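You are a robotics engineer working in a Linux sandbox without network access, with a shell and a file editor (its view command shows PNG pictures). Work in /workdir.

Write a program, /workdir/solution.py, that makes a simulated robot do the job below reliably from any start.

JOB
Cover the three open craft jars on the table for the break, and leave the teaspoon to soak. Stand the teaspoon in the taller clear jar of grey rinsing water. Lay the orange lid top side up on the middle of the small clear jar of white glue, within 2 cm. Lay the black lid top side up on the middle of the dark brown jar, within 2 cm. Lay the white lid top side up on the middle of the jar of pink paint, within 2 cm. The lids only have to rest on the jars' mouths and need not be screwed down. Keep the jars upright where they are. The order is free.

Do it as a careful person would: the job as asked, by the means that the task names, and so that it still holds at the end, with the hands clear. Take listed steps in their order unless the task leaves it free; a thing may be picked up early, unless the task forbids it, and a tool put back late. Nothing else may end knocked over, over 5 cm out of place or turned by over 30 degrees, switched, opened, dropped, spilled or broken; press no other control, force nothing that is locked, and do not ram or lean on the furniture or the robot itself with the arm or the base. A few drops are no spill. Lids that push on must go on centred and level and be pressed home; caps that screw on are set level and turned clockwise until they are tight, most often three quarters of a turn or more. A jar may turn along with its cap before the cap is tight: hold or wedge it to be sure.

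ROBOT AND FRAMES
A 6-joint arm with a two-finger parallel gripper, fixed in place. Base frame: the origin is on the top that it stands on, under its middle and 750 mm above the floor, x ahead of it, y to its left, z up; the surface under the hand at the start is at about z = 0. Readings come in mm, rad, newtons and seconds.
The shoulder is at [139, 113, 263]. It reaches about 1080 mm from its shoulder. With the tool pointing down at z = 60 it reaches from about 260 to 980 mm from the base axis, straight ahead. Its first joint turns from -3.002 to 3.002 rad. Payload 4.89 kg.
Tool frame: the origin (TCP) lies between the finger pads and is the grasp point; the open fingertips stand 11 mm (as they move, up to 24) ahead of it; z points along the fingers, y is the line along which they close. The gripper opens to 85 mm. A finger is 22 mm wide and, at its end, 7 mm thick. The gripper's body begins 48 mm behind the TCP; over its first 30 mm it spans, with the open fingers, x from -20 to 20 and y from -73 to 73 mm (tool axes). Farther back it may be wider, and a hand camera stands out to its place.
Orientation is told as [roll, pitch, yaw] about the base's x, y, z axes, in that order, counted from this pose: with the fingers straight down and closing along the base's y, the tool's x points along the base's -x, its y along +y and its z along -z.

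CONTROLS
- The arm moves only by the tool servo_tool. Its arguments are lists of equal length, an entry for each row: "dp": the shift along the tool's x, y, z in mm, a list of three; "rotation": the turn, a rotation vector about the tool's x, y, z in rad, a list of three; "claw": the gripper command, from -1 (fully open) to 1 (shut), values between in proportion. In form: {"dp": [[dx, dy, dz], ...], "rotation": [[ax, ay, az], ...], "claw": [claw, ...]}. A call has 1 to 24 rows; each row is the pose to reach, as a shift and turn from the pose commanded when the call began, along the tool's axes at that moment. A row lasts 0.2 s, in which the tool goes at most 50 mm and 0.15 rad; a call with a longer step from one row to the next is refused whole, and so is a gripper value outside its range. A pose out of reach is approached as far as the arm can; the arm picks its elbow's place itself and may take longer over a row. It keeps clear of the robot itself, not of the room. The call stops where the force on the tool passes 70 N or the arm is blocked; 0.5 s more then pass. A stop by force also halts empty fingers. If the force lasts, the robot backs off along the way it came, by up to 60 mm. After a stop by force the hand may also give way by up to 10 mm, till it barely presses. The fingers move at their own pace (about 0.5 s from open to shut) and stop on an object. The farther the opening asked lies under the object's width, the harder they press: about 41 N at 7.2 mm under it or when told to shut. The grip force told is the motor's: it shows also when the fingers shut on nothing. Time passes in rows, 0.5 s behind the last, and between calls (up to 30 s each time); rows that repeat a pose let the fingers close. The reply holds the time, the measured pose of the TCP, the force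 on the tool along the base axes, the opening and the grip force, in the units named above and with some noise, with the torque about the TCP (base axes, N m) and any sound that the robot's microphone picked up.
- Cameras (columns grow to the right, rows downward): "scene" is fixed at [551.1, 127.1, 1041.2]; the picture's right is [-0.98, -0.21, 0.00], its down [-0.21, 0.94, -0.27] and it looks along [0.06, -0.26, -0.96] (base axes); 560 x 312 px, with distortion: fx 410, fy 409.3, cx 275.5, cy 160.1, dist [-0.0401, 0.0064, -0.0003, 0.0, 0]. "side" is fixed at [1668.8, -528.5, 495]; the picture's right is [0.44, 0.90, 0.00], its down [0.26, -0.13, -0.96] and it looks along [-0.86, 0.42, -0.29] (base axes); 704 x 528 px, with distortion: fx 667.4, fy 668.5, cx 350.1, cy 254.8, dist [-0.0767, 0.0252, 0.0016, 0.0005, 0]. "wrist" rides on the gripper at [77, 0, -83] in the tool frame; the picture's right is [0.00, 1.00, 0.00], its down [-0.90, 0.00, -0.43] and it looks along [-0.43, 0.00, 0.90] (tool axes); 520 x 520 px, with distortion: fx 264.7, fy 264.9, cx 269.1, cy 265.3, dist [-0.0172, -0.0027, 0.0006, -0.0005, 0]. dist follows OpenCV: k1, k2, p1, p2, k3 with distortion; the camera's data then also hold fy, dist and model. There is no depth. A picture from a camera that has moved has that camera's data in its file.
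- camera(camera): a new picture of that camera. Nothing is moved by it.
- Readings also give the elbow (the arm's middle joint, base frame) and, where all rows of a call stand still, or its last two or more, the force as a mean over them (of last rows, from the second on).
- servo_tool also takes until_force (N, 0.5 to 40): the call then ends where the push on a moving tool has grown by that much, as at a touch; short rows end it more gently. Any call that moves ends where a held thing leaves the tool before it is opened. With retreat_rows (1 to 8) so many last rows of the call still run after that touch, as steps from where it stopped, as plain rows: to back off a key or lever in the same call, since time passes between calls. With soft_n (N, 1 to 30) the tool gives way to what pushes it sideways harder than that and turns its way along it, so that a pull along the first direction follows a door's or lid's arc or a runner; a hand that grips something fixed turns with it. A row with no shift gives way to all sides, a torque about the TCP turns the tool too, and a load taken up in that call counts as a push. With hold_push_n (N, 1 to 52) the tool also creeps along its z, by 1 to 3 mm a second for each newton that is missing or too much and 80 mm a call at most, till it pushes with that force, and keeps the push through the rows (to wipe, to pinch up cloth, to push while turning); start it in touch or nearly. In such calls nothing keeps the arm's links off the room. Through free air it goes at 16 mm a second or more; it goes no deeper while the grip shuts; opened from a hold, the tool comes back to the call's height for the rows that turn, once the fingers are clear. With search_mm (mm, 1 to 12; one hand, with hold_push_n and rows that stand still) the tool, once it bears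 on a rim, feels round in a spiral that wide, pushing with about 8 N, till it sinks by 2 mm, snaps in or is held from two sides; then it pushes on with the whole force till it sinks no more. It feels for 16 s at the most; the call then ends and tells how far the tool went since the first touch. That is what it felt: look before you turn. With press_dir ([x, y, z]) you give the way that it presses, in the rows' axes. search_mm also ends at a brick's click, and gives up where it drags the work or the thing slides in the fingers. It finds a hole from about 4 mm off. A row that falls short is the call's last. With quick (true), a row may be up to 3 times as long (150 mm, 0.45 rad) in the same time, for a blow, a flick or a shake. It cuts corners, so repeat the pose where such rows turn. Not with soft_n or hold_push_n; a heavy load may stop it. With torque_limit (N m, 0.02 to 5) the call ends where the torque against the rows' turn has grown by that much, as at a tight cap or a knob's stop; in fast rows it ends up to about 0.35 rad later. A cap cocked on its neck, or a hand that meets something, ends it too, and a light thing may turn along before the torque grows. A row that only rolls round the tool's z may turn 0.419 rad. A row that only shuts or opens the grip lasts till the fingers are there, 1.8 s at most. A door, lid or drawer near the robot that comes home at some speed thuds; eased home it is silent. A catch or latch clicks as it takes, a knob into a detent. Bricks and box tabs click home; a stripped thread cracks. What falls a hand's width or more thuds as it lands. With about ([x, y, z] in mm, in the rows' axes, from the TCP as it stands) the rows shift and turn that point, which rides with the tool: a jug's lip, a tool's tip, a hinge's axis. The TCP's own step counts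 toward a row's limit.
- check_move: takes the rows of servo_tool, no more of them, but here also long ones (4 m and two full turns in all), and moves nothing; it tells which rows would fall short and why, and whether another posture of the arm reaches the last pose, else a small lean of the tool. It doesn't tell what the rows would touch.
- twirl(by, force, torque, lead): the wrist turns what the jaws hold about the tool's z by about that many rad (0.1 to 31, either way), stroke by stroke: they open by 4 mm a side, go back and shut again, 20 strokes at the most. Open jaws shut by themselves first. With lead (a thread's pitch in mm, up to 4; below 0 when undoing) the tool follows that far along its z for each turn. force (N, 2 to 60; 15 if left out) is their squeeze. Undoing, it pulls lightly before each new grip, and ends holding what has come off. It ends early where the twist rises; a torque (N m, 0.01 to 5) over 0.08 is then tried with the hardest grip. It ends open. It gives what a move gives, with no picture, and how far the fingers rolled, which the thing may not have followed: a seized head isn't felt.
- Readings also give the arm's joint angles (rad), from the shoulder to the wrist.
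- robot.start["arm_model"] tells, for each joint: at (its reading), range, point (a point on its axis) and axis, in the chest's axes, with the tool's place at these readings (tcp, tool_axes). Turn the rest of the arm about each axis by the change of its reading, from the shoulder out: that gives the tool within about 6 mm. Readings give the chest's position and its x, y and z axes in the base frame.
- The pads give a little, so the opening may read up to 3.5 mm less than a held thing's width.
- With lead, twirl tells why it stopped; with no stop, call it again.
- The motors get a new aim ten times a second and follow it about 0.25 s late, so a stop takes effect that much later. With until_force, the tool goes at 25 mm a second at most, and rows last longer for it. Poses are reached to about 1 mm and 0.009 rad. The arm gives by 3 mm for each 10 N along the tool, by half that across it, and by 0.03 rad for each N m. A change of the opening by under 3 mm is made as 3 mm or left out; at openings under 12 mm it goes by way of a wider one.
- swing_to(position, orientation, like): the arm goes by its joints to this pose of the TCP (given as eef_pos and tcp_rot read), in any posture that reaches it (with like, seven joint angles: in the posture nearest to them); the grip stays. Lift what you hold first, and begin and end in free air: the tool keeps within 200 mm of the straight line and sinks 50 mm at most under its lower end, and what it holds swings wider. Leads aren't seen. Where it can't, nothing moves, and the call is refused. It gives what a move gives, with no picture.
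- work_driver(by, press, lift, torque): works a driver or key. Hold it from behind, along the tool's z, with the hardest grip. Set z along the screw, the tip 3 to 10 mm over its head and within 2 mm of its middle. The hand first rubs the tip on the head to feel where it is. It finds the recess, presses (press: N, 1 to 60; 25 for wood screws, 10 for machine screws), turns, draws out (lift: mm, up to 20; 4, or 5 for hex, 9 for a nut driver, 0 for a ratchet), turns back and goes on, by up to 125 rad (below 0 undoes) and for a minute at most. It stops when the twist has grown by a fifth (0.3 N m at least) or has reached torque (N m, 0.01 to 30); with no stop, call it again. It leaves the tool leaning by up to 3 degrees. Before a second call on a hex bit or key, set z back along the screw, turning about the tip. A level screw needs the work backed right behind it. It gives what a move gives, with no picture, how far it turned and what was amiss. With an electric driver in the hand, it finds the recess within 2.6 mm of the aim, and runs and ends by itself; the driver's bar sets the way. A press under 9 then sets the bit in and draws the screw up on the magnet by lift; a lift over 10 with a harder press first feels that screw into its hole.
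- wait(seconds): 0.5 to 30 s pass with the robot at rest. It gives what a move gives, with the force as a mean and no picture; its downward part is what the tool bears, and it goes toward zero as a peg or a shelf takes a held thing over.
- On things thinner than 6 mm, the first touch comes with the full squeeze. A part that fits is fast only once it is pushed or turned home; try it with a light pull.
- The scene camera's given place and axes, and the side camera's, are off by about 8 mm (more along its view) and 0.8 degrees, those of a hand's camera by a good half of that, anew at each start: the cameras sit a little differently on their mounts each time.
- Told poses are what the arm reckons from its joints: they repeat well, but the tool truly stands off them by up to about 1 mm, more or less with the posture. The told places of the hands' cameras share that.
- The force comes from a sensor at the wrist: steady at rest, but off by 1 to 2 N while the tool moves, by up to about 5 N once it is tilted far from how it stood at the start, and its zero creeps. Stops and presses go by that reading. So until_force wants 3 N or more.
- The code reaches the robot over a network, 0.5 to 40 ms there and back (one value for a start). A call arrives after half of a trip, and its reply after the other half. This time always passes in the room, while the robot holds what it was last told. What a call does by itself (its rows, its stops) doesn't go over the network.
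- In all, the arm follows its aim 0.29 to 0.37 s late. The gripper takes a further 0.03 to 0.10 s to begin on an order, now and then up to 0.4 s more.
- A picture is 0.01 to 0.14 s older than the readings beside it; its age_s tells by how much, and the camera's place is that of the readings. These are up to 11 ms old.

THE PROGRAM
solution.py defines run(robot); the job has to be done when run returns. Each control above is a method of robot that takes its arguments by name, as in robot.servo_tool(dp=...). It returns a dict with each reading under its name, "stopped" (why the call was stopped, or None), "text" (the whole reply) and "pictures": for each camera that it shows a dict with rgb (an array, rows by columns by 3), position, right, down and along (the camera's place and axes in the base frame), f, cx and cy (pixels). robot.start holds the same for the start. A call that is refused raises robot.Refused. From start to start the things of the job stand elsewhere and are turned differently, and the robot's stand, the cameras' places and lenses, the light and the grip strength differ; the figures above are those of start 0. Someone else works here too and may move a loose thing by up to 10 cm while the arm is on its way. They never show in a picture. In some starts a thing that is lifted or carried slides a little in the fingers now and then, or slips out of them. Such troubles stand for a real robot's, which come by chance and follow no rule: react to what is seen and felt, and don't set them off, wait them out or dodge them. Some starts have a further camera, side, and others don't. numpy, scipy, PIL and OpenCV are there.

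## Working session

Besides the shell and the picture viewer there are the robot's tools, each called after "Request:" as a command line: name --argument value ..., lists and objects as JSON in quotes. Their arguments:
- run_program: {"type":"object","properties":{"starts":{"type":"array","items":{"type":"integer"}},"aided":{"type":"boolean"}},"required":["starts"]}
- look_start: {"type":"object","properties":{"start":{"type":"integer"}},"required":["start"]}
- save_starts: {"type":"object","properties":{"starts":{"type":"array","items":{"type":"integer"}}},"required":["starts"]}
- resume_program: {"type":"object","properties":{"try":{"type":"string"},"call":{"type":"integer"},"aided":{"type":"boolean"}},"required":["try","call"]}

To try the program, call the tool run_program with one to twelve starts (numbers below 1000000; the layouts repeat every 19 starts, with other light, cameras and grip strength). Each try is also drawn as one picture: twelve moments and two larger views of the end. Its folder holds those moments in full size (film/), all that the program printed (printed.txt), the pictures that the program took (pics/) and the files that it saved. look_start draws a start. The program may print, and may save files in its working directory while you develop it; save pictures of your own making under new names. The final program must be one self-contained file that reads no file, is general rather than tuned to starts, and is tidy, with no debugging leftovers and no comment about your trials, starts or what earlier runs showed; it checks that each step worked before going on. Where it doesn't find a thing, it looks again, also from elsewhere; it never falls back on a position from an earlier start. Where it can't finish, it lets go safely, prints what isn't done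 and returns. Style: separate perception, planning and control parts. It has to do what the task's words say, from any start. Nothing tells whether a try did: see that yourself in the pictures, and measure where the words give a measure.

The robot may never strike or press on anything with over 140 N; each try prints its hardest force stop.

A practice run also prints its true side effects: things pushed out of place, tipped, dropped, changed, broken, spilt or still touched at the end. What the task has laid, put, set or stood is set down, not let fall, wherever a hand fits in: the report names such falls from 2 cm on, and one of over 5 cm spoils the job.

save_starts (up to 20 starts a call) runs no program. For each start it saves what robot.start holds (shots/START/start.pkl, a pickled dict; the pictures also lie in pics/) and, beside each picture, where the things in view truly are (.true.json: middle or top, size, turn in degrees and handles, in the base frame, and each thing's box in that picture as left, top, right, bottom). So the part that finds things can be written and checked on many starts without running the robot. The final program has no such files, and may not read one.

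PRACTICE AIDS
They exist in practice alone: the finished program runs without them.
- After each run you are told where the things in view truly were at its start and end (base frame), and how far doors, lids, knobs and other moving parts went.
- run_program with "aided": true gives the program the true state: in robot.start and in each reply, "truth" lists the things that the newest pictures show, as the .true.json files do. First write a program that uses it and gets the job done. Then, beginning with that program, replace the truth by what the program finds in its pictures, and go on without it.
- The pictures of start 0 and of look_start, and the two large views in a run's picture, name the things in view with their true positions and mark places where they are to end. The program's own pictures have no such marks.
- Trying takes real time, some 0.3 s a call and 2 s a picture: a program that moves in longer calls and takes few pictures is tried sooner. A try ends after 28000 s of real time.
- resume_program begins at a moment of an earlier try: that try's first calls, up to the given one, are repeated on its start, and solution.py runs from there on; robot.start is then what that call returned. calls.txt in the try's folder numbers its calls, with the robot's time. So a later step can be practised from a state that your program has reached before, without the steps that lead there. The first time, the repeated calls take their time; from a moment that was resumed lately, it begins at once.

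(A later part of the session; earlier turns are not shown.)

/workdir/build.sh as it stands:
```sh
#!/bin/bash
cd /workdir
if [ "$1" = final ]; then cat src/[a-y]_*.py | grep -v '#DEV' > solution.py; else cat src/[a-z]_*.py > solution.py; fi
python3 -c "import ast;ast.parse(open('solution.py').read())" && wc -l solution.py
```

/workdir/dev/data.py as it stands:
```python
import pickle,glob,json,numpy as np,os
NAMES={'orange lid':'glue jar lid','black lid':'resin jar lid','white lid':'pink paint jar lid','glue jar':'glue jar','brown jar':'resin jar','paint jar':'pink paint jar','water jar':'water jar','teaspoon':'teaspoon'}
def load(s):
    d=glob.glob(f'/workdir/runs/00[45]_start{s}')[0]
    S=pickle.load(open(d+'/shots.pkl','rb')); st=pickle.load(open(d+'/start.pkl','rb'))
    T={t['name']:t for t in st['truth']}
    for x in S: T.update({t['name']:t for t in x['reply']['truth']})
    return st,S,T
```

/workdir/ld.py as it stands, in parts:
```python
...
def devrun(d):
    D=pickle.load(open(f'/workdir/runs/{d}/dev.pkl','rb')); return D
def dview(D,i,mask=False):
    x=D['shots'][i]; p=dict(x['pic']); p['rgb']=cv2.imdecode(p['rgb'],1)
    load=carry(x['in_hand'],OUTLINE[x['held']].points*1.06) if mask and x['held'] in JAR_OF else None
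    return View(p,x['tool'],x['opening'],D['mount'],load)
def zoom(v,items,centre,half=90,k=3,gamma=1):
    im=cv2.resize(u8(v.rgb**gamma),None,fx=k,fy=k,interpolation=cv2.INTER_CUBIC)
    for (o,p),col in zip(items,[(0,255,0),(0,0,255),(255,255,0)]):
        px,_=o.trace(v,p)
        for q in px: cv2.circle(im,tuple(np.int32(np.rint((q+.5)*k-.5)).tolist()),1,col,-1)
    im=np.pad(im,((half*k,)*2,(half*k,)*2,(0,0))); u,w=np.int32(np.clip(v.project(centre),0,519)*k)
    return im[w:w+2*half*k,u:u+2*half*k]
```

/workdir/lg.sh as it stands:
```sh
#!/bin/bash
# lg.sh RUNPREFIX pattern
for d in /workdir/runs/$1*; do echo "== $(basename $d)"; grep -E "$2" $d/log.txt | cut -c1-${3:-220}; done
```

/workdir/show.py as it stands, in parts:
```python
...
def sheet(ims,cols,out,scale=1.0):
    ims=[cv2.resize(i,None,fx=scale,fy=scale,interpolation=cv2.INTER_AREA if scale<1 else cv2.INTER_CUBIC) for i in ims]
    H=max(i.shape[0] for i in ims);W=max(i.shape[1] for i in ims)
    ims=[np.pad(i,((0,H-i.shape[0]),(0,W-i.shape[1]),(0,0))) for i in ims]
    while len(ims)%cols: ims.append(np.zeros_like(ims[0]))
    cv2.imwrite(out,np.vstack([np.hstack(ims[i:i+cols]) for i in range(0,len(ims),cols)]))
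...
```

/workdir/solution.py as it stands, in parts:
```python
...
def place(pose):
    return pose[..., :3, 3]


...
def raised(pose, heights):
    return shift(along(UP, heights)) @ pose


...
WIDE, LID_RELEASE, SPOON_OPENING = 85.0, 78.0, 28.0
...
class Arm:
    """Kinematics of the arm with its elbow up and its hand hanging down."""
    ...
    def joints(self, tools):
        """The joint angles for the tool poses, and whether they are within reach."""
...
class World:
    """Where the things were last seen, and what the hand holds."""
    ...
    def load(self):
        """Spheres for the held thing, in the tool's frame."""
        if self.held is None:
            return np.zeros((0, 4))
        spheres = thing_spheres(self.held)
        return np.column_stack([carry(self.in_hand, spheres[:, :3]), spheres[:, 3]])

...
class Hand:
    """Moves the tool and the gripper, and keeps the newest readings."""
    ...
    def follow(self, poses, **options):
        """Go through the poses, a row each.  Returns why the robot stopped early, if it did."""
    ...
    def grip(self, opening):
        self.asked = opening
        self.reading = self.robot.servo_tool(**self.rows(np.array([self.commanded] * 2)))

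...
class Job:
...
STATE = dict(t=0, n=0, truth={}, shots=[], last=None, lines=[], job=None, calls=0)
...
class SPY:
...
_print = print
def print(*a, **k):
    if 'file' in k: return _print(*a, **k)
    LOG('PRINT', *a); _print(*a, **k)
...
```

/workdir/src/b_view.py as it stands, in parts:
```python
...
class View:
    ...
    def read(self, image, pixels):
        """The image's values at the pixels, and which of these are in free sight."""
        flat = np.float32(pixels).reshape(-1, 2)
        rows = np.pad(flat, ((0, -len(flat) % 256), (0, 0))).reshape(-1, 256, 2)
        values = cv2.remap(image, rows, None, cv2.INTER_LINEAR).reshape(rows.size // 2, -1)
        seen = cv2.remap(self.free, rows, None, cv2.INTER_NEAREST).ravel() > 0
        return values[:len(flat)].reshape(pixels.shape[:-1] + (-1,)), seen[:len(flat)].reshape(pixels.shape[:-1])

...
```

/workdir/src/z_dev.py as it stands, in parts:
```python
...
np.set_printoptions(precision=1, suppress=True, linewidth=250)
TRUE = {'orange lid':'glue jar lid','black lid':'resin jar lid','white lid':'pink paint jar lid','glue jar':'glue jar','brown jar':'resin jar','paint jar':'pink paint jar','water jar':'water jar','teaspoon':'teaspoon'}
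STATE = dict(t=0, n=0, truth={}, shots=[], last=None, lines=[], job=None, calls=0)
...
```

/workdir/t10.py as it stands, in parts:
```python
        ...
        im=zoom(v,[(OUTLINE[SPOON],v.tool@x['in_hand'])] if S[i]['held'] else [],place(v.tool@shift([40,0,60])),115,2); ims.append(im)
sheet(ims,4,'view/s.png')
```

```bash
cd /workdir && ./lg.sh 010 "DATA|grip|follow|PRINT|CRASH" 170 | sed -e 's/\[[0-9]*s c[0-9]* /[/' -e 's/\.0\b//g'
```

```text
== 010_start0
[p12] DATA teaspoon 0 [921, 55, 7] [[916, 74, 7]] [0, 14] [0.75, 0.58]
[p13] grip teaspoon 7.9 40.7 [-0.2  0.4  0.4] [-0.1, 0.7, -2]
[p17] DATA teaspoon 18 [837, -3, 7] [[851, 11, 7]] [-4, 19] [0.67]
[p18] grip teaspoon 2.9 36 [ 0.4 -0.2  1.6] [0.8, 1.8, 5.4]
[p22] DATA teaspoon 176 [851, -20, 8] [[853, 0, 9]] [-3, 19] []
[p23] grip teaspoon 8.4 40.5 [ 0.1  0.2 -0.3] [-0.4, 0.9, -1.2]
[p27] DATA teaspoon 176 [805, -20, 8] [[818, -5, 9]] [-3, 19] []
[p28] grip teaspoon 0 29.6 [-0.  -0.2  0. ] [0.2, 1.2, 0.4]
[p28] PRINT the fingers missed the teaspoon
[p31] DATA teaspoon 13 [828, -103, 7] [[837, -85, 7]] [-3, 18] [0.7]
[p32] grip teaspoon 7.9 40.8 [ 0.  -0.2  0.1] [0.7, 1.2, 0.1]
[p36] DATA teaspoon 18 [834, -24, 7] [[843, -6, 7]] [-4, 19] [0.64]
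[p37] grip teaspoon 7.9 40.6 [-0.1 -0.4  0.5] [-0.2, 0.9, -0.4]
[p41] DATA teaspoon 5 [820, -65, 7] [[831, -48, 7]] [-1, 15] [0.75]
[p42] grip teaspoon 7.9 40.5 [-0.1  0.3 -0.3] [0.1, 0.8, -0.1]
[p46] DATA orange lid 0 [670, 70, 7] [(0.9, 0)]
[p47] grip orange lid 63.1 40.3 [ 0.3  0.4 -0.1] [0.2, -0.1, 0.2]
[p50] DATA orange lid 0 [640, 68, 7] [(0.91, 0)]
[p51] grip orange lid 62.7 38.3 [ 0.5 -0.2 -0.4] [-0.1, -0.5, 0.1]
[p54] DATA orange lid 0 [625, 72, 7] [(0.91, 0)]
[p56] DATA black lid 0 [510, 70, 7] [(0.91, 0)]
[p57] grip black lid 63.1 40 [ 0.3 -0.1  0.5] [0.2, -0.6, 0.2]
[p60] DATA black lid 0 [491, 37, 7] [(0.89, 0)]
[p61] grip black lid 62.7 37.5 [ 0.2 -0.1 -0.2] [0.5, -0.1, 1.2]
[p64] DATA black lid 0 [517, 35, 7] [(0.9, 0)]
[p66] DATA white lid 0 [800, 80, 7] [(0.88, 0)]
[p67] grip white lid 62.5 36.8 [ 0.  -0.4  0.4] [0.6, -0.3, 0.7]
[p70] DATA white lid 0 [793, 58, 7] [(0.88, 0)]
[p71] grip white lid 63.1 39.3 [-0.  -0.1 -0.4] [0.9, -0.2, 1]
[p74] DATA white lid 0 [795, 10, 7] [(0.87, 0)]
== 010_start15
[p12] DATA teaspoon 0 [922, 68, 7] [[935, 54, 7]] [0, 14] [0.82]
[p13] grip teaspoon 6.8 39.6 [-0.3  0.2  0.1] [-0.1, 0.1, 0.4]
[p13] follow stopped in row 6: the held thing left the tool; the commanded pose is now the measured one [-0.2  0.2 -0.2]
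[p13] PRINT the teaspoon slipped out of the fingers
[p16] DATA teaspoon 0 [936, 56, 7] [[950, 42, 7]] [0, 14] [0.83]
[p17] grip teaspoon 6.8 39.9 [ 0.1  0.3 -0.4] [-0.9, 0.4, 0.4]
[p21] DATA teaspoon 13 [802, -92, 7] [[793, -109, 7]] [-3, 18] [0.72, 0.72]
[p22] grip teaspoon 8.1 40.7 [-0.4  0.6  0.2] [-2.1, 0.5, 1.1]
[p26] DATA teaspoon 13 [802, -158, 7] [[786, -170, 7]] [-3, 18] [0.59, 0.52]
[p27] grip teaspoon 8.1 40.9 [ 0.4  0.1 -0.2] [-2.1, 0.5, 2.7]
[p31] DATA teaspoon 13 [770, -159, 7] [[754, -171, 7]] [-3, 18] [0.7, 0.45]
[p32] grip teaspoon 8.1 41 [0.  0.1 0. ] [-1.6, 0.8, 2.3]
[p36] DATA teaspoon 13 [769, -205, 7] [[750, -207, 7]] [-3, 18] [0.69, 0.68]
[p37] grip teaspoon 8.1 40.7 [-0.1 -0.1 -0.1] [-1.3, 1.9, 3.4]
[p41] DATA teaspoon 13 [737, -219, 7] [[719, -211, 7]] [-3, 18] [0.52]
[p42] grip teaspoon 2.9 35.5 [-0.1 -0.2  0.2] [-0.4, -0.5, 0.7]
[p46] DATA orange lid 0 [670, 70, 7] [(0.93, 0)]
[p47] grip orange lid 62.4 35.9 [ 0.3 -0.4 -0.1] [0.4, 0.2, -1.2]
[p50] DATA orange lid 0 [781, -23, 7] [(0.93, 0)]
[p51] grip orange lid 62.9 38.6 [0.3 0.3 0.8] [-0.2, 1.1, 0.8]
[p54] DATA orange lid 0 [782, -31, 7] [(0.94, 0)]
[p56] DATA black lid 0 [510, 70, 7] [(0.92, 0)]
[p57] grip black lid 62.4 36.3 [0.5 0.1 0.5] [0, 0.5, 0.1]
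[p60] DATA black lid 0 [520, 71, 7] [(0.9, 6), (0.85, 0)]
[p61] grip black lid 62.9 38.7 [-0.  -0.3  1.2] [-0.2, 0.3, 4.1]
[p64] DATA black lid 0 [521, 51, 7] [(0.9, 0)]
[p66] DATA white lid 0 [800, 80, 7] [(0.87, 0)]
[p67] grip white lid 63.2 40.7 [0.1 0.  0.3] [0.1, 0.2, 0]
[p70] DATA white lid 0 [809, 67, 7] [(0.91, 0)]
[p71] grip white lid 61.9 36 [-0.1  0.1  0.2] [-0.1, -0.1, 0.6]
[p74] DATA white lid 0 [804, 97, 7] [(0.87, 0)]
== 010_start5
[p12] DATA teaspoon 0 [958, -55, 7] [[942, -43, 7]] [0, 14] [0.82]
[p13] grip teaspoon 8.2 26.9 [ 0.4 -0.4 -0.3] [-0.3, -0.8, 0.8]
[p17] DATA teaspoon 13 [797, -44, 7] [[783, -31, 7]] [-3, 18] [0.56]
[p18] grip teaspoon 8.2 26.6 [ 0.2 -0.2  0.1] [-0.8, -0.9, 0.6]
[p22] DATA teaspoon 13 [793, -53, 7] [[781, -37, 7]] [-3, 18] [0.58, 0.58]
[p23] grip teaspoon 8.2 26.8 [0.9 0.3 0.1] [-0.1, -1.2, 0.3]
[p23] follow stopped in row 5: the held thing left the tool; the commanded pose is now the measured one [  0.    0.4 -14.2]
[p23] PRINT the teaspoon slipped out of the fingers
[p26] DATA teaspoon 13 [793, -49, 7] [[782, -33, 7]] [-3, 18] [0.61, 0.6]
[p27] grip teaspoon 8.2 26.9 [ 0.1 -0.3 -0.3] [-0.6, -0.7, 0.5]
[p31] DATA teaspoon 18 [814, -19, 7] [[798, -9, 7]] [-4, 19] [0.66, 0.66]
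[p32] grip teaspoon 8.2 26.7 [-0.2 -0.4 -0.3] [-0.4, -1.1, 0.4]
[p32] follow stopped in row 6: the held thing left the tool; the commanded pose is now the measured one [-0.1 -0.2  0.2]
[p32] PRINT the teaspoon slipped out of the fingers
[p35] DATA teaspoon 13 [798, -6, 7] [[782, 3, 7]] [-3, 18] [0.61, 0.59]
[p36] grip teaspoon 8.2 26.7 [-0.2  0.3  0.5] [-0.5, -0.7, -0.2]
[p40] DATA teaspoon 18 [808, -27, 7] [[791, -18, 7]] [-4, 19] [0.63, 0.56]
[p41] grip teaspoon 8.2 27.2 [ 0.3  0.1 -0.1] [-0.2, -1.4, 0.1]
[p45] DATA orange lid 0 [670, 70, 7] [(0.93, 0)]
[p46] grip orange lid 62.6 25.7 [-0.  -0.3 -0. ] [0, -0.3, 0.2]
[p49] DATA orange lid 0 [672, 28, 7] [(0.94, 0)]
[p50] grip orange lid 63.2 26.3 [-0.3  0.4 -0.2] [0.2, -0.4, 0.1]
[p53] DATA orange lid 0 [667, 24, 7] [(0.92, 0)]
[p55] DATA black lid 0 [510, 70, 7] [(0.94, 0)]
[p56] grip black lid 63.2 27 [ 0.7 -0.  -0.2] [0.3, -0.3, -0.2]
[p59] DATA black lid 0 [566, -119, 7] [(0.93, 0)]
[p60] grip black lid 62.9 26.6 [0.2 0.1 0.1] [-0.4, -0.6, 0]
[p63] DATA black lid 0 [567, -116, 7] [(0.94, 0)]
[p65] DATA white lid 0 [800, 80, 7] [(0.87, 0)]
[p66] grip white lid 62.6 25.1 [-0.1 -0.  -0.4] [-0.2, -0.5, -0.8]
[p69] DATA white lid 0 [802, 48, 7] [(0.9, 0)]
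[p70] grip white lid 63.2 26.4 [0.4 0.1 0.2] [-0.8, 0.3, 0.6]
[p73] DATA white lid 0 [840, 51, 7] [(0.89, 0)]
== 010_start6
[p12] DATA teaspoon 0 [917, 65, 7] [[912, 84, 7]] [0, 14] [0.75]
[p13] grip teaspoon 7.9 30.5 [ 0.2 -0.2  0.1] [-0.2, -1.8, 0.6]
[p17] DATA teaspoon 18 [815, 56, 7] [[815, 76, 7]] [-4, 19] [0.69, 0.69]
[p18] grip teaspoon 7.9 30.4 [0.  0.3 0.3] [-0.4, -1.5, 1.1]
[p22] DATA teaspoon 13 [703, -37, 7] [[706, -18, 7]] [-3, 18] []
[p23] grip teaspoon 7.9 31.1 [-0.5 -0.1 -0.2] [0, -1.9, 1.5]
[p27] DATA teaspoon 18 [682, -21, 7] [[689, -3, 7]] [-4, 19] [0.57]
[p28] grip teaspoon 7.9 30.4 [ 0.1 -0.2 -0.1] [-0.3, -2.7, 0.7]
[p32] DATA teaspoon 13 [684, -48, 7] [[691, -30, 7]] [-3, 18] [0.59, 0.58]
[p33] grip teaspoon 7.9 31.1 [-0.1  0.2 -0.2] [-0.6, -2.5, 0.9]
[p37] DATA teaspoon 18 [663, -47, 7] [[670, -29, 7]] [-4, 19] [0.78, 0.77]
[p38] grip teaspoon 7.9 30.6 [ 0.3 -0.2 -0.1] [-0.8, -2.7, 0.8]
[p42] DATA teaspoon 18 [659, -42, 7] [[671, -27, 7]] [-4, 19] [0.78]
[p43] grip teaspoon 7.9 31.1 [ 0.2  0.1 -0.1] [-1.2, -2.5, 0.9]
[p47] DATA orange lid 0 [620, 70, 7] [(0.92, 0)]
[p48] grip orange lid 63.6 30.8 [-0.1 -0.5  0.3] [0.1, -0.4, 0.4]
[p51] DATA orange lid 0 [587, 27, 7] [(0.92, 0)]
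[p52] grip orange lid 63.1 30.8 [-0.1 -0.1 -0.2] [-0.2, -0.9, 1.5]
[p55] DATA orange lid 0 [592, 32, 7] [(0.91, 0)]
[p57] DATA black lid 0 [460, 70, 7] [(0.86, 0)]
[p58] grip black lid 62.4 28 [-0.1  0.4 -0.4] [-1, -0.9, 1.7]
[p61] DATA black lid 180 [417, -196, 7] []
[p63] DATA white lid 0 [750, 80, 7] [(0.88, 0)]
[p64] grip white lid 62.4 28.3 [ 0.2 -0.3 -0.2] [-0.1, -1.3, 1]
[p65] PRINT no way to look closely
[p66] PRINT no way to look closely
```

```bash
cd /workdir && grep -E "p2[23]\]" runs/010_start5/log.txt | cut -c1-200; sed -n 75,92p runs/010_start5/calls.txt; grep -E "p6[0-6]\]" runs/010_start6/log.txt | cut -c1-300
```

```text
[111s c79 p22] DATA teaspoon 13 [793.0, -53.0, 7.0] [[781.0, -37.0, 7.0]] [-3.0, 18.0] [0.58, 0.58]
[122s c86 p23] grip teaspoon 8.2 26.8 [0.9 0.3 0.1] [-0.1, -1.2, 0.3]
[123s c87 p23] follow stopped in row 5: the held thing left the tool; the commanded pose is now the measured one [  0.    0.4 -14.2]
[123s c87 p23] PRINT the teaspoon slipped out of the fingers
75 106.0 s check_move
76 108.7 s servo_tool
77 108.7 s camera
78 110.6 s servo_tool
79 110.6 s camera
80 113.6 s servo_tool
81 113.6 s check_move
82 115.9 s servo_tool
83 117.3 s servo_tool
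84 117.3 s camera
85 120.4 s servo_tool
86 121.6 s servo_tool
87 123.0 s servo_tool
88 124.6 s servo_tool
89 125.8 s servo_tool
90 125.8 s camera
91 125.9 s check_move
92 128.2 s servo_tool
[311s c236 p61] DATA black lid 180 [417.0, -196.0, 7.0] []
[318s c241 p63] DATA white lid 0 [750.0, 80.0, 7.0] [(0.88, 0)]
[327s c248 p64] grip white lid 62.4 28.3 [ 0.2 -0.3 -0.2] [-0.1, -1.3, 1.0]
[333s c253 p65] TRUTH moved pink paint jar lid [761.0, 36.0, 118.0] {'name': 'pink paint jar lid', 'centre': [762.0, 35.0, 7.0], 'size': [63.0, 63.0, 14.0], 'yaw': 87.0, 'tilt': 0, 'foot_top_z': [0.0, 14.0]}
[335s c254 p65] DROP white lid 109.27190976497229 hand tilt 45.29656940800657 {'name': 'pink paint jar lid', 'centre': [762.0, 35.0, 7.0], 'size': [63.0, 63.0, 14.0], 'yaw': 87.0, 'tilt': 0, 'foot_top_z': [0.0, 14.0]}
[335s c255 p65] check_move 11 would fall short: row 2, 3, 4, 5, 6, 7, 8, 9, 10, 11 (row 2: joint 6 at its end (1 is at the shoulder); short by 11.0 mm and 0.244 rad; another posture of the arm reaches the last pose)
[335s c255 p65] cannot reach look closely
[335s c256 p65] check_move 12 would fall short: row 2, 3, 4, 5, 6, 7, 8, 9, 10, 11, 12 (row 2: joint 6 at its end (1 is at the shoulder); short by 10.0 mm and 0.244 rad; another posture of the arm reaches the last pose)
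[335s c256 p65] cannot reach look closely
[335s c257 p65] check_move 13 would fall short: row 2, 3, 4, 5, 6, 7, 8, 9, 10, 11, 12, 13 (row 2: joint 6 at its end (1 is at the shoulder); short by 10.0 mm and 0.244 rad; another posture of the arm reaches the last pose)
[335s c257 p65] cannot reach look closely
[335s c258 p65] check_move 10 would fall short: row 2, 3, 4, 5, 6, 7, 8, 9, 10 (row 2: joint 6 at its end (1 is at the shoulder); short by 16.0 mm and 0.367 rad; another posture of the arm reaches the last pose)
[335s c258 p65] cannot reach look closely
[335s c259 p65] check_move 11 would fall short: row 2, 3, 4, 5, 6, 7, 8, 9, 10, 11 (row 2: joint 6 at its end (1 is at the shoulder); short by 14.0 mm and 0.244 rad; another posture of the arm reaches the last pose)
[335s c259 p65] cannot reach look closely
[335s c260 p65] check_move 11 would fall short: row 2, 3, 4, 5, 6, 7, 8, 9, 10, 11 (row 2: joint 6 at its end (1 is at the shoulder); short by 15.0 mm and 0.367 rad; another posture of the arm reaches the last pose)
[335s c260 p65] cannot reach look closely
[335s c260 p65] PRINT no way to look closely
[336s c263 p66] check_move 11 would fall short: row 2, 3, 4, 5, 6, 7, 8, 9, 10, 11 (row 2: joint 6 at its end (1 is at the shoulder); short by 11.0 mm and 0.244 rad; another posture of the arm reaches the last pose)
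[336s c263 p66] cannot reach look closely
[336s c264 p66] check_move 12 would fall short: row 2, 3, 4, 5, 6, 7, 8, 9, 10, 11, 12 (row 2: joint 6 at its end (1 is at the shoulder); short by 10.0 mm and 0.244 rad; another posture of the arm reaches the last pose)
[336s c264 p66] cannot reach look closely
[336s c265 p66] check_move 13 would fall short: row 2, 3, 4, 5, 6, 7, 8, 9, 10, 11, 12, 13 (row 2: joint 6 at its end (1 is at the shoulder); short by 10.0 mm and 0.244 rad; another posture of the arm reaches the last pose)
[336s c265 p66] cannot reach look closely
[336s c266 p66] check_move 10 would fall short: row 2, 3, 4, 5, 6, 7, 8, 9, 10 (row 2: joint 6 at its end (1 is at the shoulder); short by 16.0 mm and 0.367 rad; another posture of the arm reaches the last pose)
[336s c266 p66] cannot reach look closely
[336s c267 p66] check_move 11 would fall short: row 2, 3, 4, 5, 6, 7, 8, 9, 10, 11 (row 2: joint 6 at its end (1 is at the shoulder); short by 14.0 mm and 0.244 rad; another posture of the arm reaches the last pose)
[336s c267 p66] cannot reach look closely
[336s c268 p66] check_move 11 would fall short: row 2, 3, 4, 5, 6, 7, 8, 9, 10, 11 (row 2: joint 6 at its end (1 is at the shoulder); short by 15.0 mm and 0.367 rad; another posture of the arm reaches the last pose)
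[336s c268 p66] cannot reach look closely
[336s c268 p66] PRINT no way to look closely
```

```bash
cd /workdir && cat > t11.py <<'EOF'
exec(open('ld.py').read())
ims=[]
for d,ii,n in (('010_start0',(21,22,24,26),'teaspoon'),('010_start6',(21,22),'teaspoon'),('010_start6',(60,61),'resin jar lid'),('010_start0',(19,),'teaspoon'),('010_start15',(43,),'teaspoon'),('010_start5',(23,),'teaspoon'),('010_start6',(65,),'pink paint jar lid')):
    D=devrun(d)
    for i in ii:
        v=dview(D,i); t=D['shots'][i]['truth'][n]
        im=zoom(v,[],np.array(t['centre'],float),140,1.5) if 0 else cv2.resize(zoom(v,[],np.array(t['centre'],float),140,2),(420,420))
        cv2.putText(im,f"{d[4:]} p{i} tilt {t.get('tilt')}",(5,20),0,0.6,(0,0,255),2); ims.append(im)
sheet(ims,4,'view/s.png',1)
EOF
python3 t11.py
```

```text
(no output)
```

View /workdir/view/s.png

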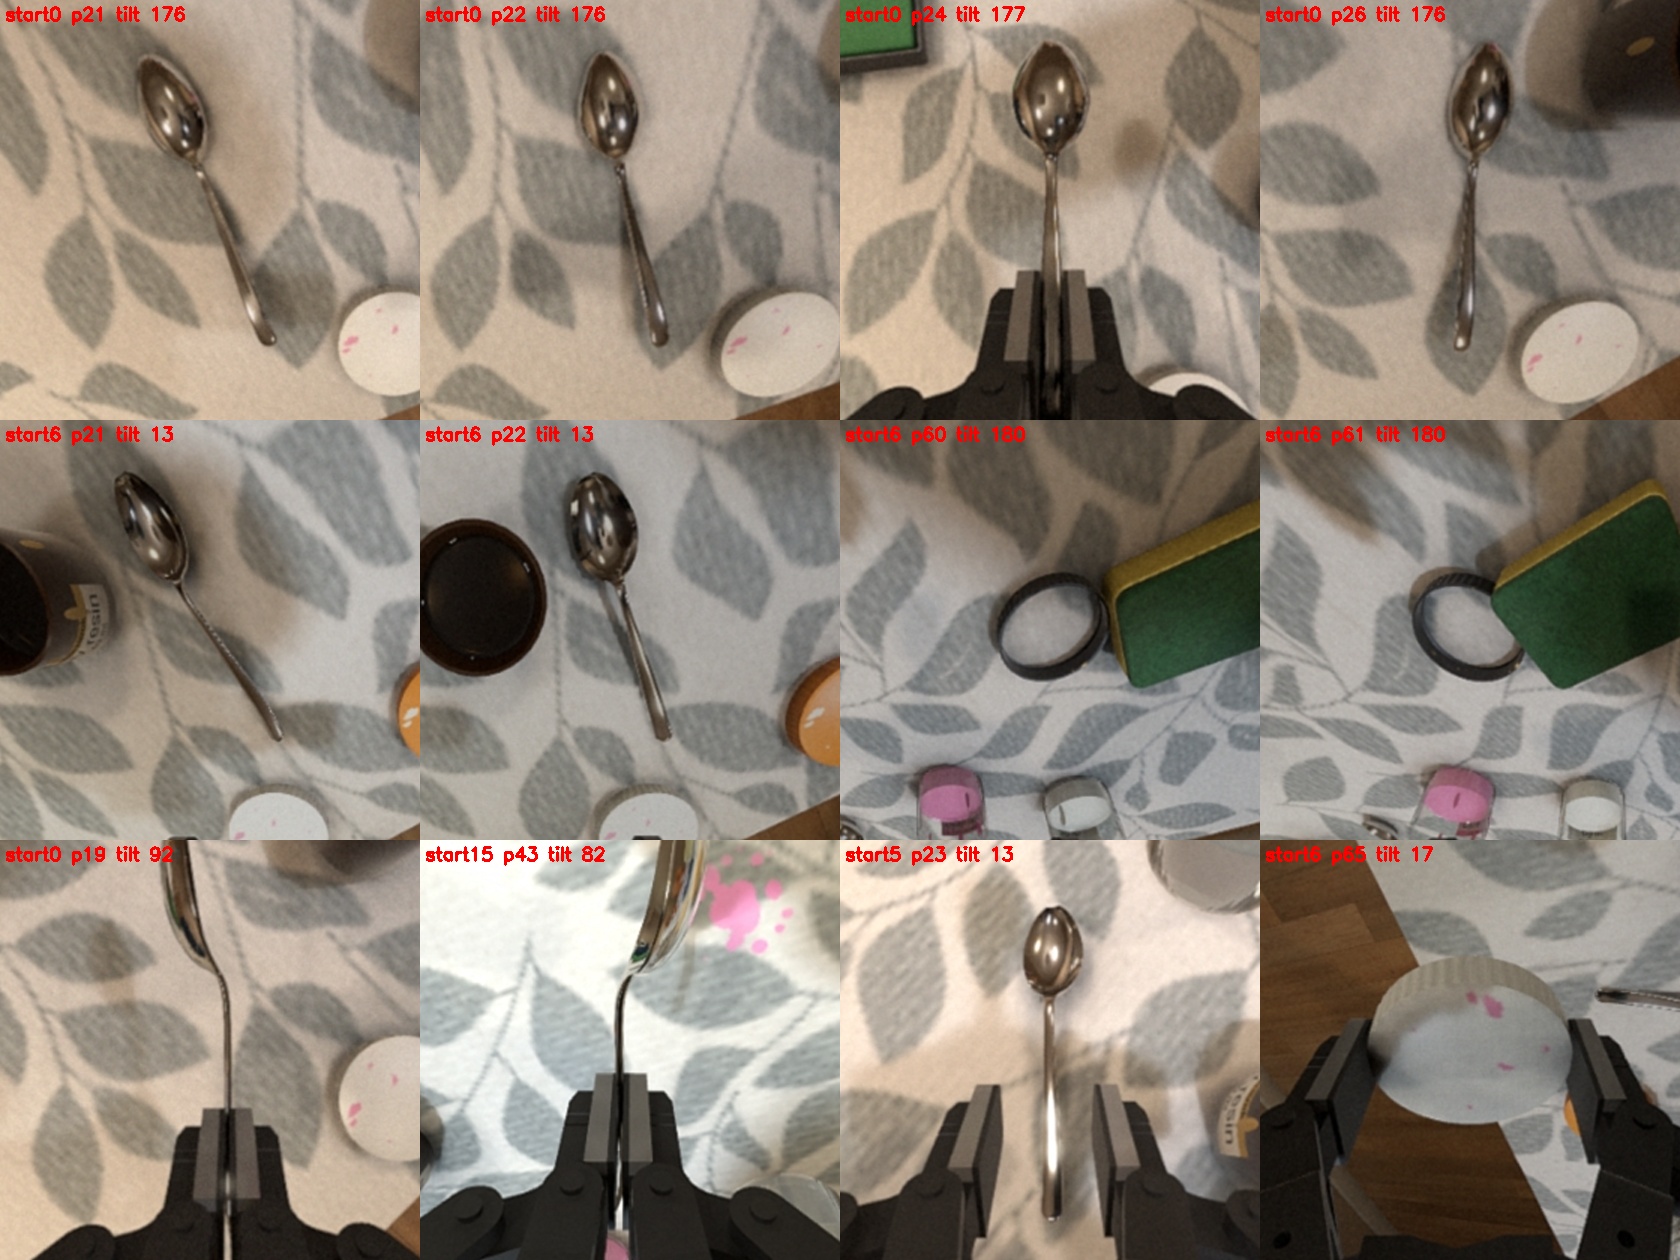

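```bash
cd /workdir && cat > t11.py <<'EOF'
exec(open('ld.py').read())
D=devrun('010_start6'); arm=Arm(D['start']); print(np.array(D['start']['arm_model']['range'])); print(arm.limits)
for i in (64,65,66): print(arm.joints(D['shots'][i]['tool']))
print(D['start'].keys())
EOF
python3 t11.py
cat > exp/slip.py <<'EOF'

def run(robot):
    robot = SPY(robot)
    job = Job.__new__(Job); job.hand = hand = Hand(robot); job.world = World(); STATE['job'] = job
    hand.asked = SPOON_OPENING
    def show(tag):
        t = [x for x in hand.reading.get('truth', []) if x['name'] == 'teaspoon']
        _print(tag, round(hand.reading['t'], 1), place(hand.tool), hand.opening, hand.reading['grasp_force'], hand.reading['stopped'], t and (t[0]['centre'], t[0]['tilt']))
    show('start'); hand.grip(0.0); show('grip')
    for k in range(3):
        hand.reading = robot.wait(seconds=2); show('wait')
    for k in range(12):
        hand.follow(raised(hand.commanded, np.array([4, 8, 12]))); show('up')
EOF
./build.sh && cat exp/slip.py >> solution.py
```

```text
[[-2.97  2.97]
 [-1.66  1.95]
 [ 0.    0.  ]
 [ 0.03  2.86]
 [-1.15  4.76]
 [-2.97  2.97]
 [-3.05  3.05]]
[[-2.91  2.91]
 [-1.6   1.89]
 [ 0.25  2.72]
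 [-1.09  4.7 ]
 [ 0.45  2.69]
 [-2.99  2.99]]
(array([-0.1 ,  0.81,  1.4 ,  2.05,  1.53, -2.89]), np.True_)
(array([-0.25,  0.7 ,  1.46,  2.03,  1.27, -3.06]), np.False_)
(array([-0.25,  0.7 ,  1.46,  2.03,  1.27, -3.06]), np.False_)
dict_keys(['stopped', 'text', 't', 'eef_pos', 'tcp_rot', 'wrist_force', 'wrist_torque', 'grip_width', 'grasp_force', 'joint angles', 'elbow', 'chest position', 'chest axes', 'truth', 'pictures', 'arm_model'])
1416 solution.py
```

Request:
resume_program --try "010_start5" --call 85 --aided true

```text
start 5: the program ran to its end; ended at 143 s after 16 calls; force stops 0; side effects: none; picture: runs/011_start5/film.png
truly, at the start (base frame, mm): teaspoon middle [958.0, -55.0, 7.0], turned -37.0 degrees; water jar middle [792.0, -189.0, 40.0], turned 3.0 degrees; glue jar lid middle [670.0, 70.0, 7.0], turned 90.0 degrees; glue jar middle [366.0, 25.0, 25.0], turned -107.0 degrees; resin jar lid middle [510.0, 70.0, 7.0], turned 90.0 degrees; resin jar middle [693.0, -84.0, 25.0], turned 89.0 degrees; pink paint jar lid middle [800.0, 80.0, 7.0], turned 90.0 degrees; pink paint jar middle [539.0, -21.0, 25.0], turned 39.0 degrees
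truly, at the end (base frame, mm): teaspoon middle [793.0, -50.0, 7.0], turned -54.0 degrees; water jar middle [792.0, -189.0, 40.0], turned 3.0 degrees; glue jar lid middle [670.0, 70.0, 7.0], turned 90.0 degrees; glue jar middle [366.0, 25.0, 25.0], turned -107.0 degrees; resin jar lid middle [510.0, 70.0, 7.0], turned 90.0 degrees; resin jar middle [693.0, -84.0, 25.0], turned 89.0 degrees; pink paint jar lid middle [800.0, 80.0, 7.0], turned 90.0 degrees; pink paint jar middle [539.0, -21.0, 25.0], turned 39.0 degrees; rubber stamp middle [850.0, -275.0, 39.0], turned 180.0 degrees; ink pad middle [965.0, -210.0, 8.0], turned 180.0 degrees; mount card middle [790.0, -385.0, 1.0], turned 180.0 degrees; plywood plaque middle [695.0, -379.0, 3.0], turned 90.0 degrees; mount card middle [865.0, -380.0, 1.0], turned 174.0 degrees; plywood plaque middle [610.0, -379.0, 3.0], turned 90.0 degrees; sponge middle [390.0, -175.0, 16.0]; gift card middle [980.0, -370.0, 0.0], turned -180.0 degrees
truly, parts that move: wheel plate turns from 0 (shut) to 360 (open) degrees: -0 at the start, -0 to -0 on the way, -0 at the end; glue trigger slides from 0 (shut) to 10 (open) mm: -0 at the start, -0 to -0 on the way, -0 at the end; punch lever turns from 0 (shut) to 18 (open) degrees: -0 at the start, -0 to -0 on the way, -0 at the end; glue gun power key slides from 0 (shut) to 3 (open) mm: -0 at the start, -0 to -0 on the way, -0 at the end
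start 120.4 [768.6 -19.4  27.2] 27.9 0.1 None ([793.0, -53.0, 7.0], 13)
grip 121.6 [768.7 -19.3  27.2] 8.2 27.0 None ([793.0, -52.0, 7.0], 7)
wait 124.1 [768.7 -19.3  27.2] 8.2 26.4 None ([793.0, -52.0, 7.0], 7)
wait 126.6 [768.7 -19.3  27.2] 8.2 26.8 None ([793.0, -52.0, 7.0], 7)
wait 129.1 [768.7 -19.3  27.2] 8.2 26.6 None ([793.0, -52.0, 7.0], 7)
up 130.4 [768.6 -19.2  38.8] 8.2 2.2 None ([793.0, -51.0, 10.0], 14)
up 130.9 [768.6 -19.5  39.8] 0.0 21.9 stopped in row 1: the held thing left the tool; the commanded pose is now the measured one ([793.0, -50.0, 7.0], 13)
up 132.1 [768.4 -19.4  51.9] 0.0 21.8 None ([793.0, -50.0, 7.0], 13)
up 133.3 [768.3 -19.4  63.7] 0.0 21.4 None ([793.0, -50.0, 7.0], 13)
up 134.6 [768.4 -19.2  76. ] 0.0 21.7 None ([793.0, -50.0, 7.0], 13)
up 135.8 [768.4 -19.2  88.2] 0.0 22.1 None ([793.0, -50.0, 7.0], 13)
up 137.0 [768.2 -19.2  99.9] 0.0 21.6 None ([793.0, -50.0, 7.0], 13)
up 138.3 [768.5 -19.3 111.7] 0.0 21.9 None ([793.0, -50.0, 7.0], 13)
up 139.5 [768.5 -19.3 123.9] 0.0 22.1 None ([793.0, -50.0, 7.0], 13)
up 140.7 [768.5 -19.4 136.3] 0.0 21.5 None ([793.0, -50.0, 7.0], 13)
up 142.0 [768.2 -19.3 148. ] 0.0 21.9 None ([793.0, -50.0, 7.0], 13)
up 143.2 [768.3 -19.3 160.2] 0.0 21.4 None ([793.0, -50.0, 7.0], 13)
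```

```bash
cd /workdir && sed -n 246,256p runs/010_start6/calls.txt; cat > exp/j.py <<'EOF'

def run(robot):
    hand = Hand(robot); arm = Arm(dict(pickle.loads(%r), **{}))
    np.set_printoptions(precision=3)
    _print(robot.start['joint angles'], arm.joints(hand.tool), robot.start['stopped'])
EOF
python3 - <<'EOF'
import pickle
D=pickle.load(open('/workdir/runs/010_start6/dev.pkl','rb')); s={k:D['start'][k] for k in ('arm_model','chest position')}
t=open('/workdir/exp/j.py').read()%pickle.dumps(s); open('/workdir/exp/j2.py','w').write(t)
EOF
./build.sh && cat exp/j2.py >> solution.py
```

```text
246 322.4 s camera
247 325.6 s servo_tool
248 326.8 s servo_tool
249 328.7 s servo_tool
250 330.3 s servo_tool
251 331.9 s servo_tool
252 331.9 s camera
253 333.2 s servo_tool
254 334.8 s wait
255 334.8 s check_move
256 334.9 s check_move
1416 solution.py
```

Request:
resume_program --try "010_start6" --call 252

```text
start 6: the program ran to its end; ended at 332 s after 0 calls; force stops 0; side effects: pink paint/cap is still touched; resin jar/cap was dropped, not set down; glue jar/cap was dropped, not set down; picture: runs/012_start6/film.png
truly, at the start (base frame, mm): teaspoon middle [917.0, 65.0, 7.0], turned -76.0 degrees; water jar middle [634.0, -266.0, 40.0], turned 89.0 degrees; glue jar lid middle [620.0, 70.0, 7.0], turned 90.0 degrees; glue jar middle [457.0, -19.0, 25.0], turned 144.0 degrees; resin jar lid middle [460.0, 70.0, 7.0], turned 90.0 degrees; resin jar middle [760.0, -91.0, 25.0], turned -160.0 degrees; pink paint jar lid middle [750.0, 80.0, 7.0], turned 90.0 degrees; pink paint jar middle [545.0, -95.0, 25.0], turned -177.0 degrees
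truly, at the end (base frame, mm): teaspoon middle [676.0, -49.0, 7.0], turned -107.0 degrees; water jar middle [634.0, -266.0, 40.0], turned 89.0 degrees; glue jar lid middle [592.0, 32.0, 7.0], turned 108.0 degrees; glue jar middle [457.0, -19.0, 25.0], turned 144.0 degrees; resin jar lid middle [417.0, -196.0, 7.0], turned 93.0 degrees; resin jar middle [760.0, -91.0, 25.0], turned -160.0 degrees; pink paint jar lid middle [761.0, 36.0, 118.0], turned 89.0 degrees; pink paint jar middle [545.0, -95.0, 25.0], turned -177.0 degrees; ink pad middle [915.0, -210.0, 8.0], turned 180.0 degrees; rubber stamp middle [800.0, -275.0, 39.0], turned 180.0 degrees; mount card middle [815.0, -380.0, 1.0], turned 174.0 degrees; mount card middle [740.0, -385.0, 1.0], turned 180.0 degrees; plywood plaque middle [645.0, -379.0, 3.0], turned 90.0 degrees
truly, parts that move: wheel plate turns from 0 (shut) to 360 (open) degrees: -0 at the start, -0 to -0 on the way, -0 at the end; glue trigger slides from 0 (shut) to 10 (open) mm: -0 at the start, -0 to -0 on the way, -0 at the end; glue gun power key slides from 0 (shut) to 3 (open) mm: -0 at the start, -0 to -0 on the way, -0 at the end
[-0.25, 0.696, 0.0, 1.456, 2.028, 1.274, -3.063] (array([-0.25 ,  0.695,  1.457,  2.029,  1.275, -3.063]), np.False_) None
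```

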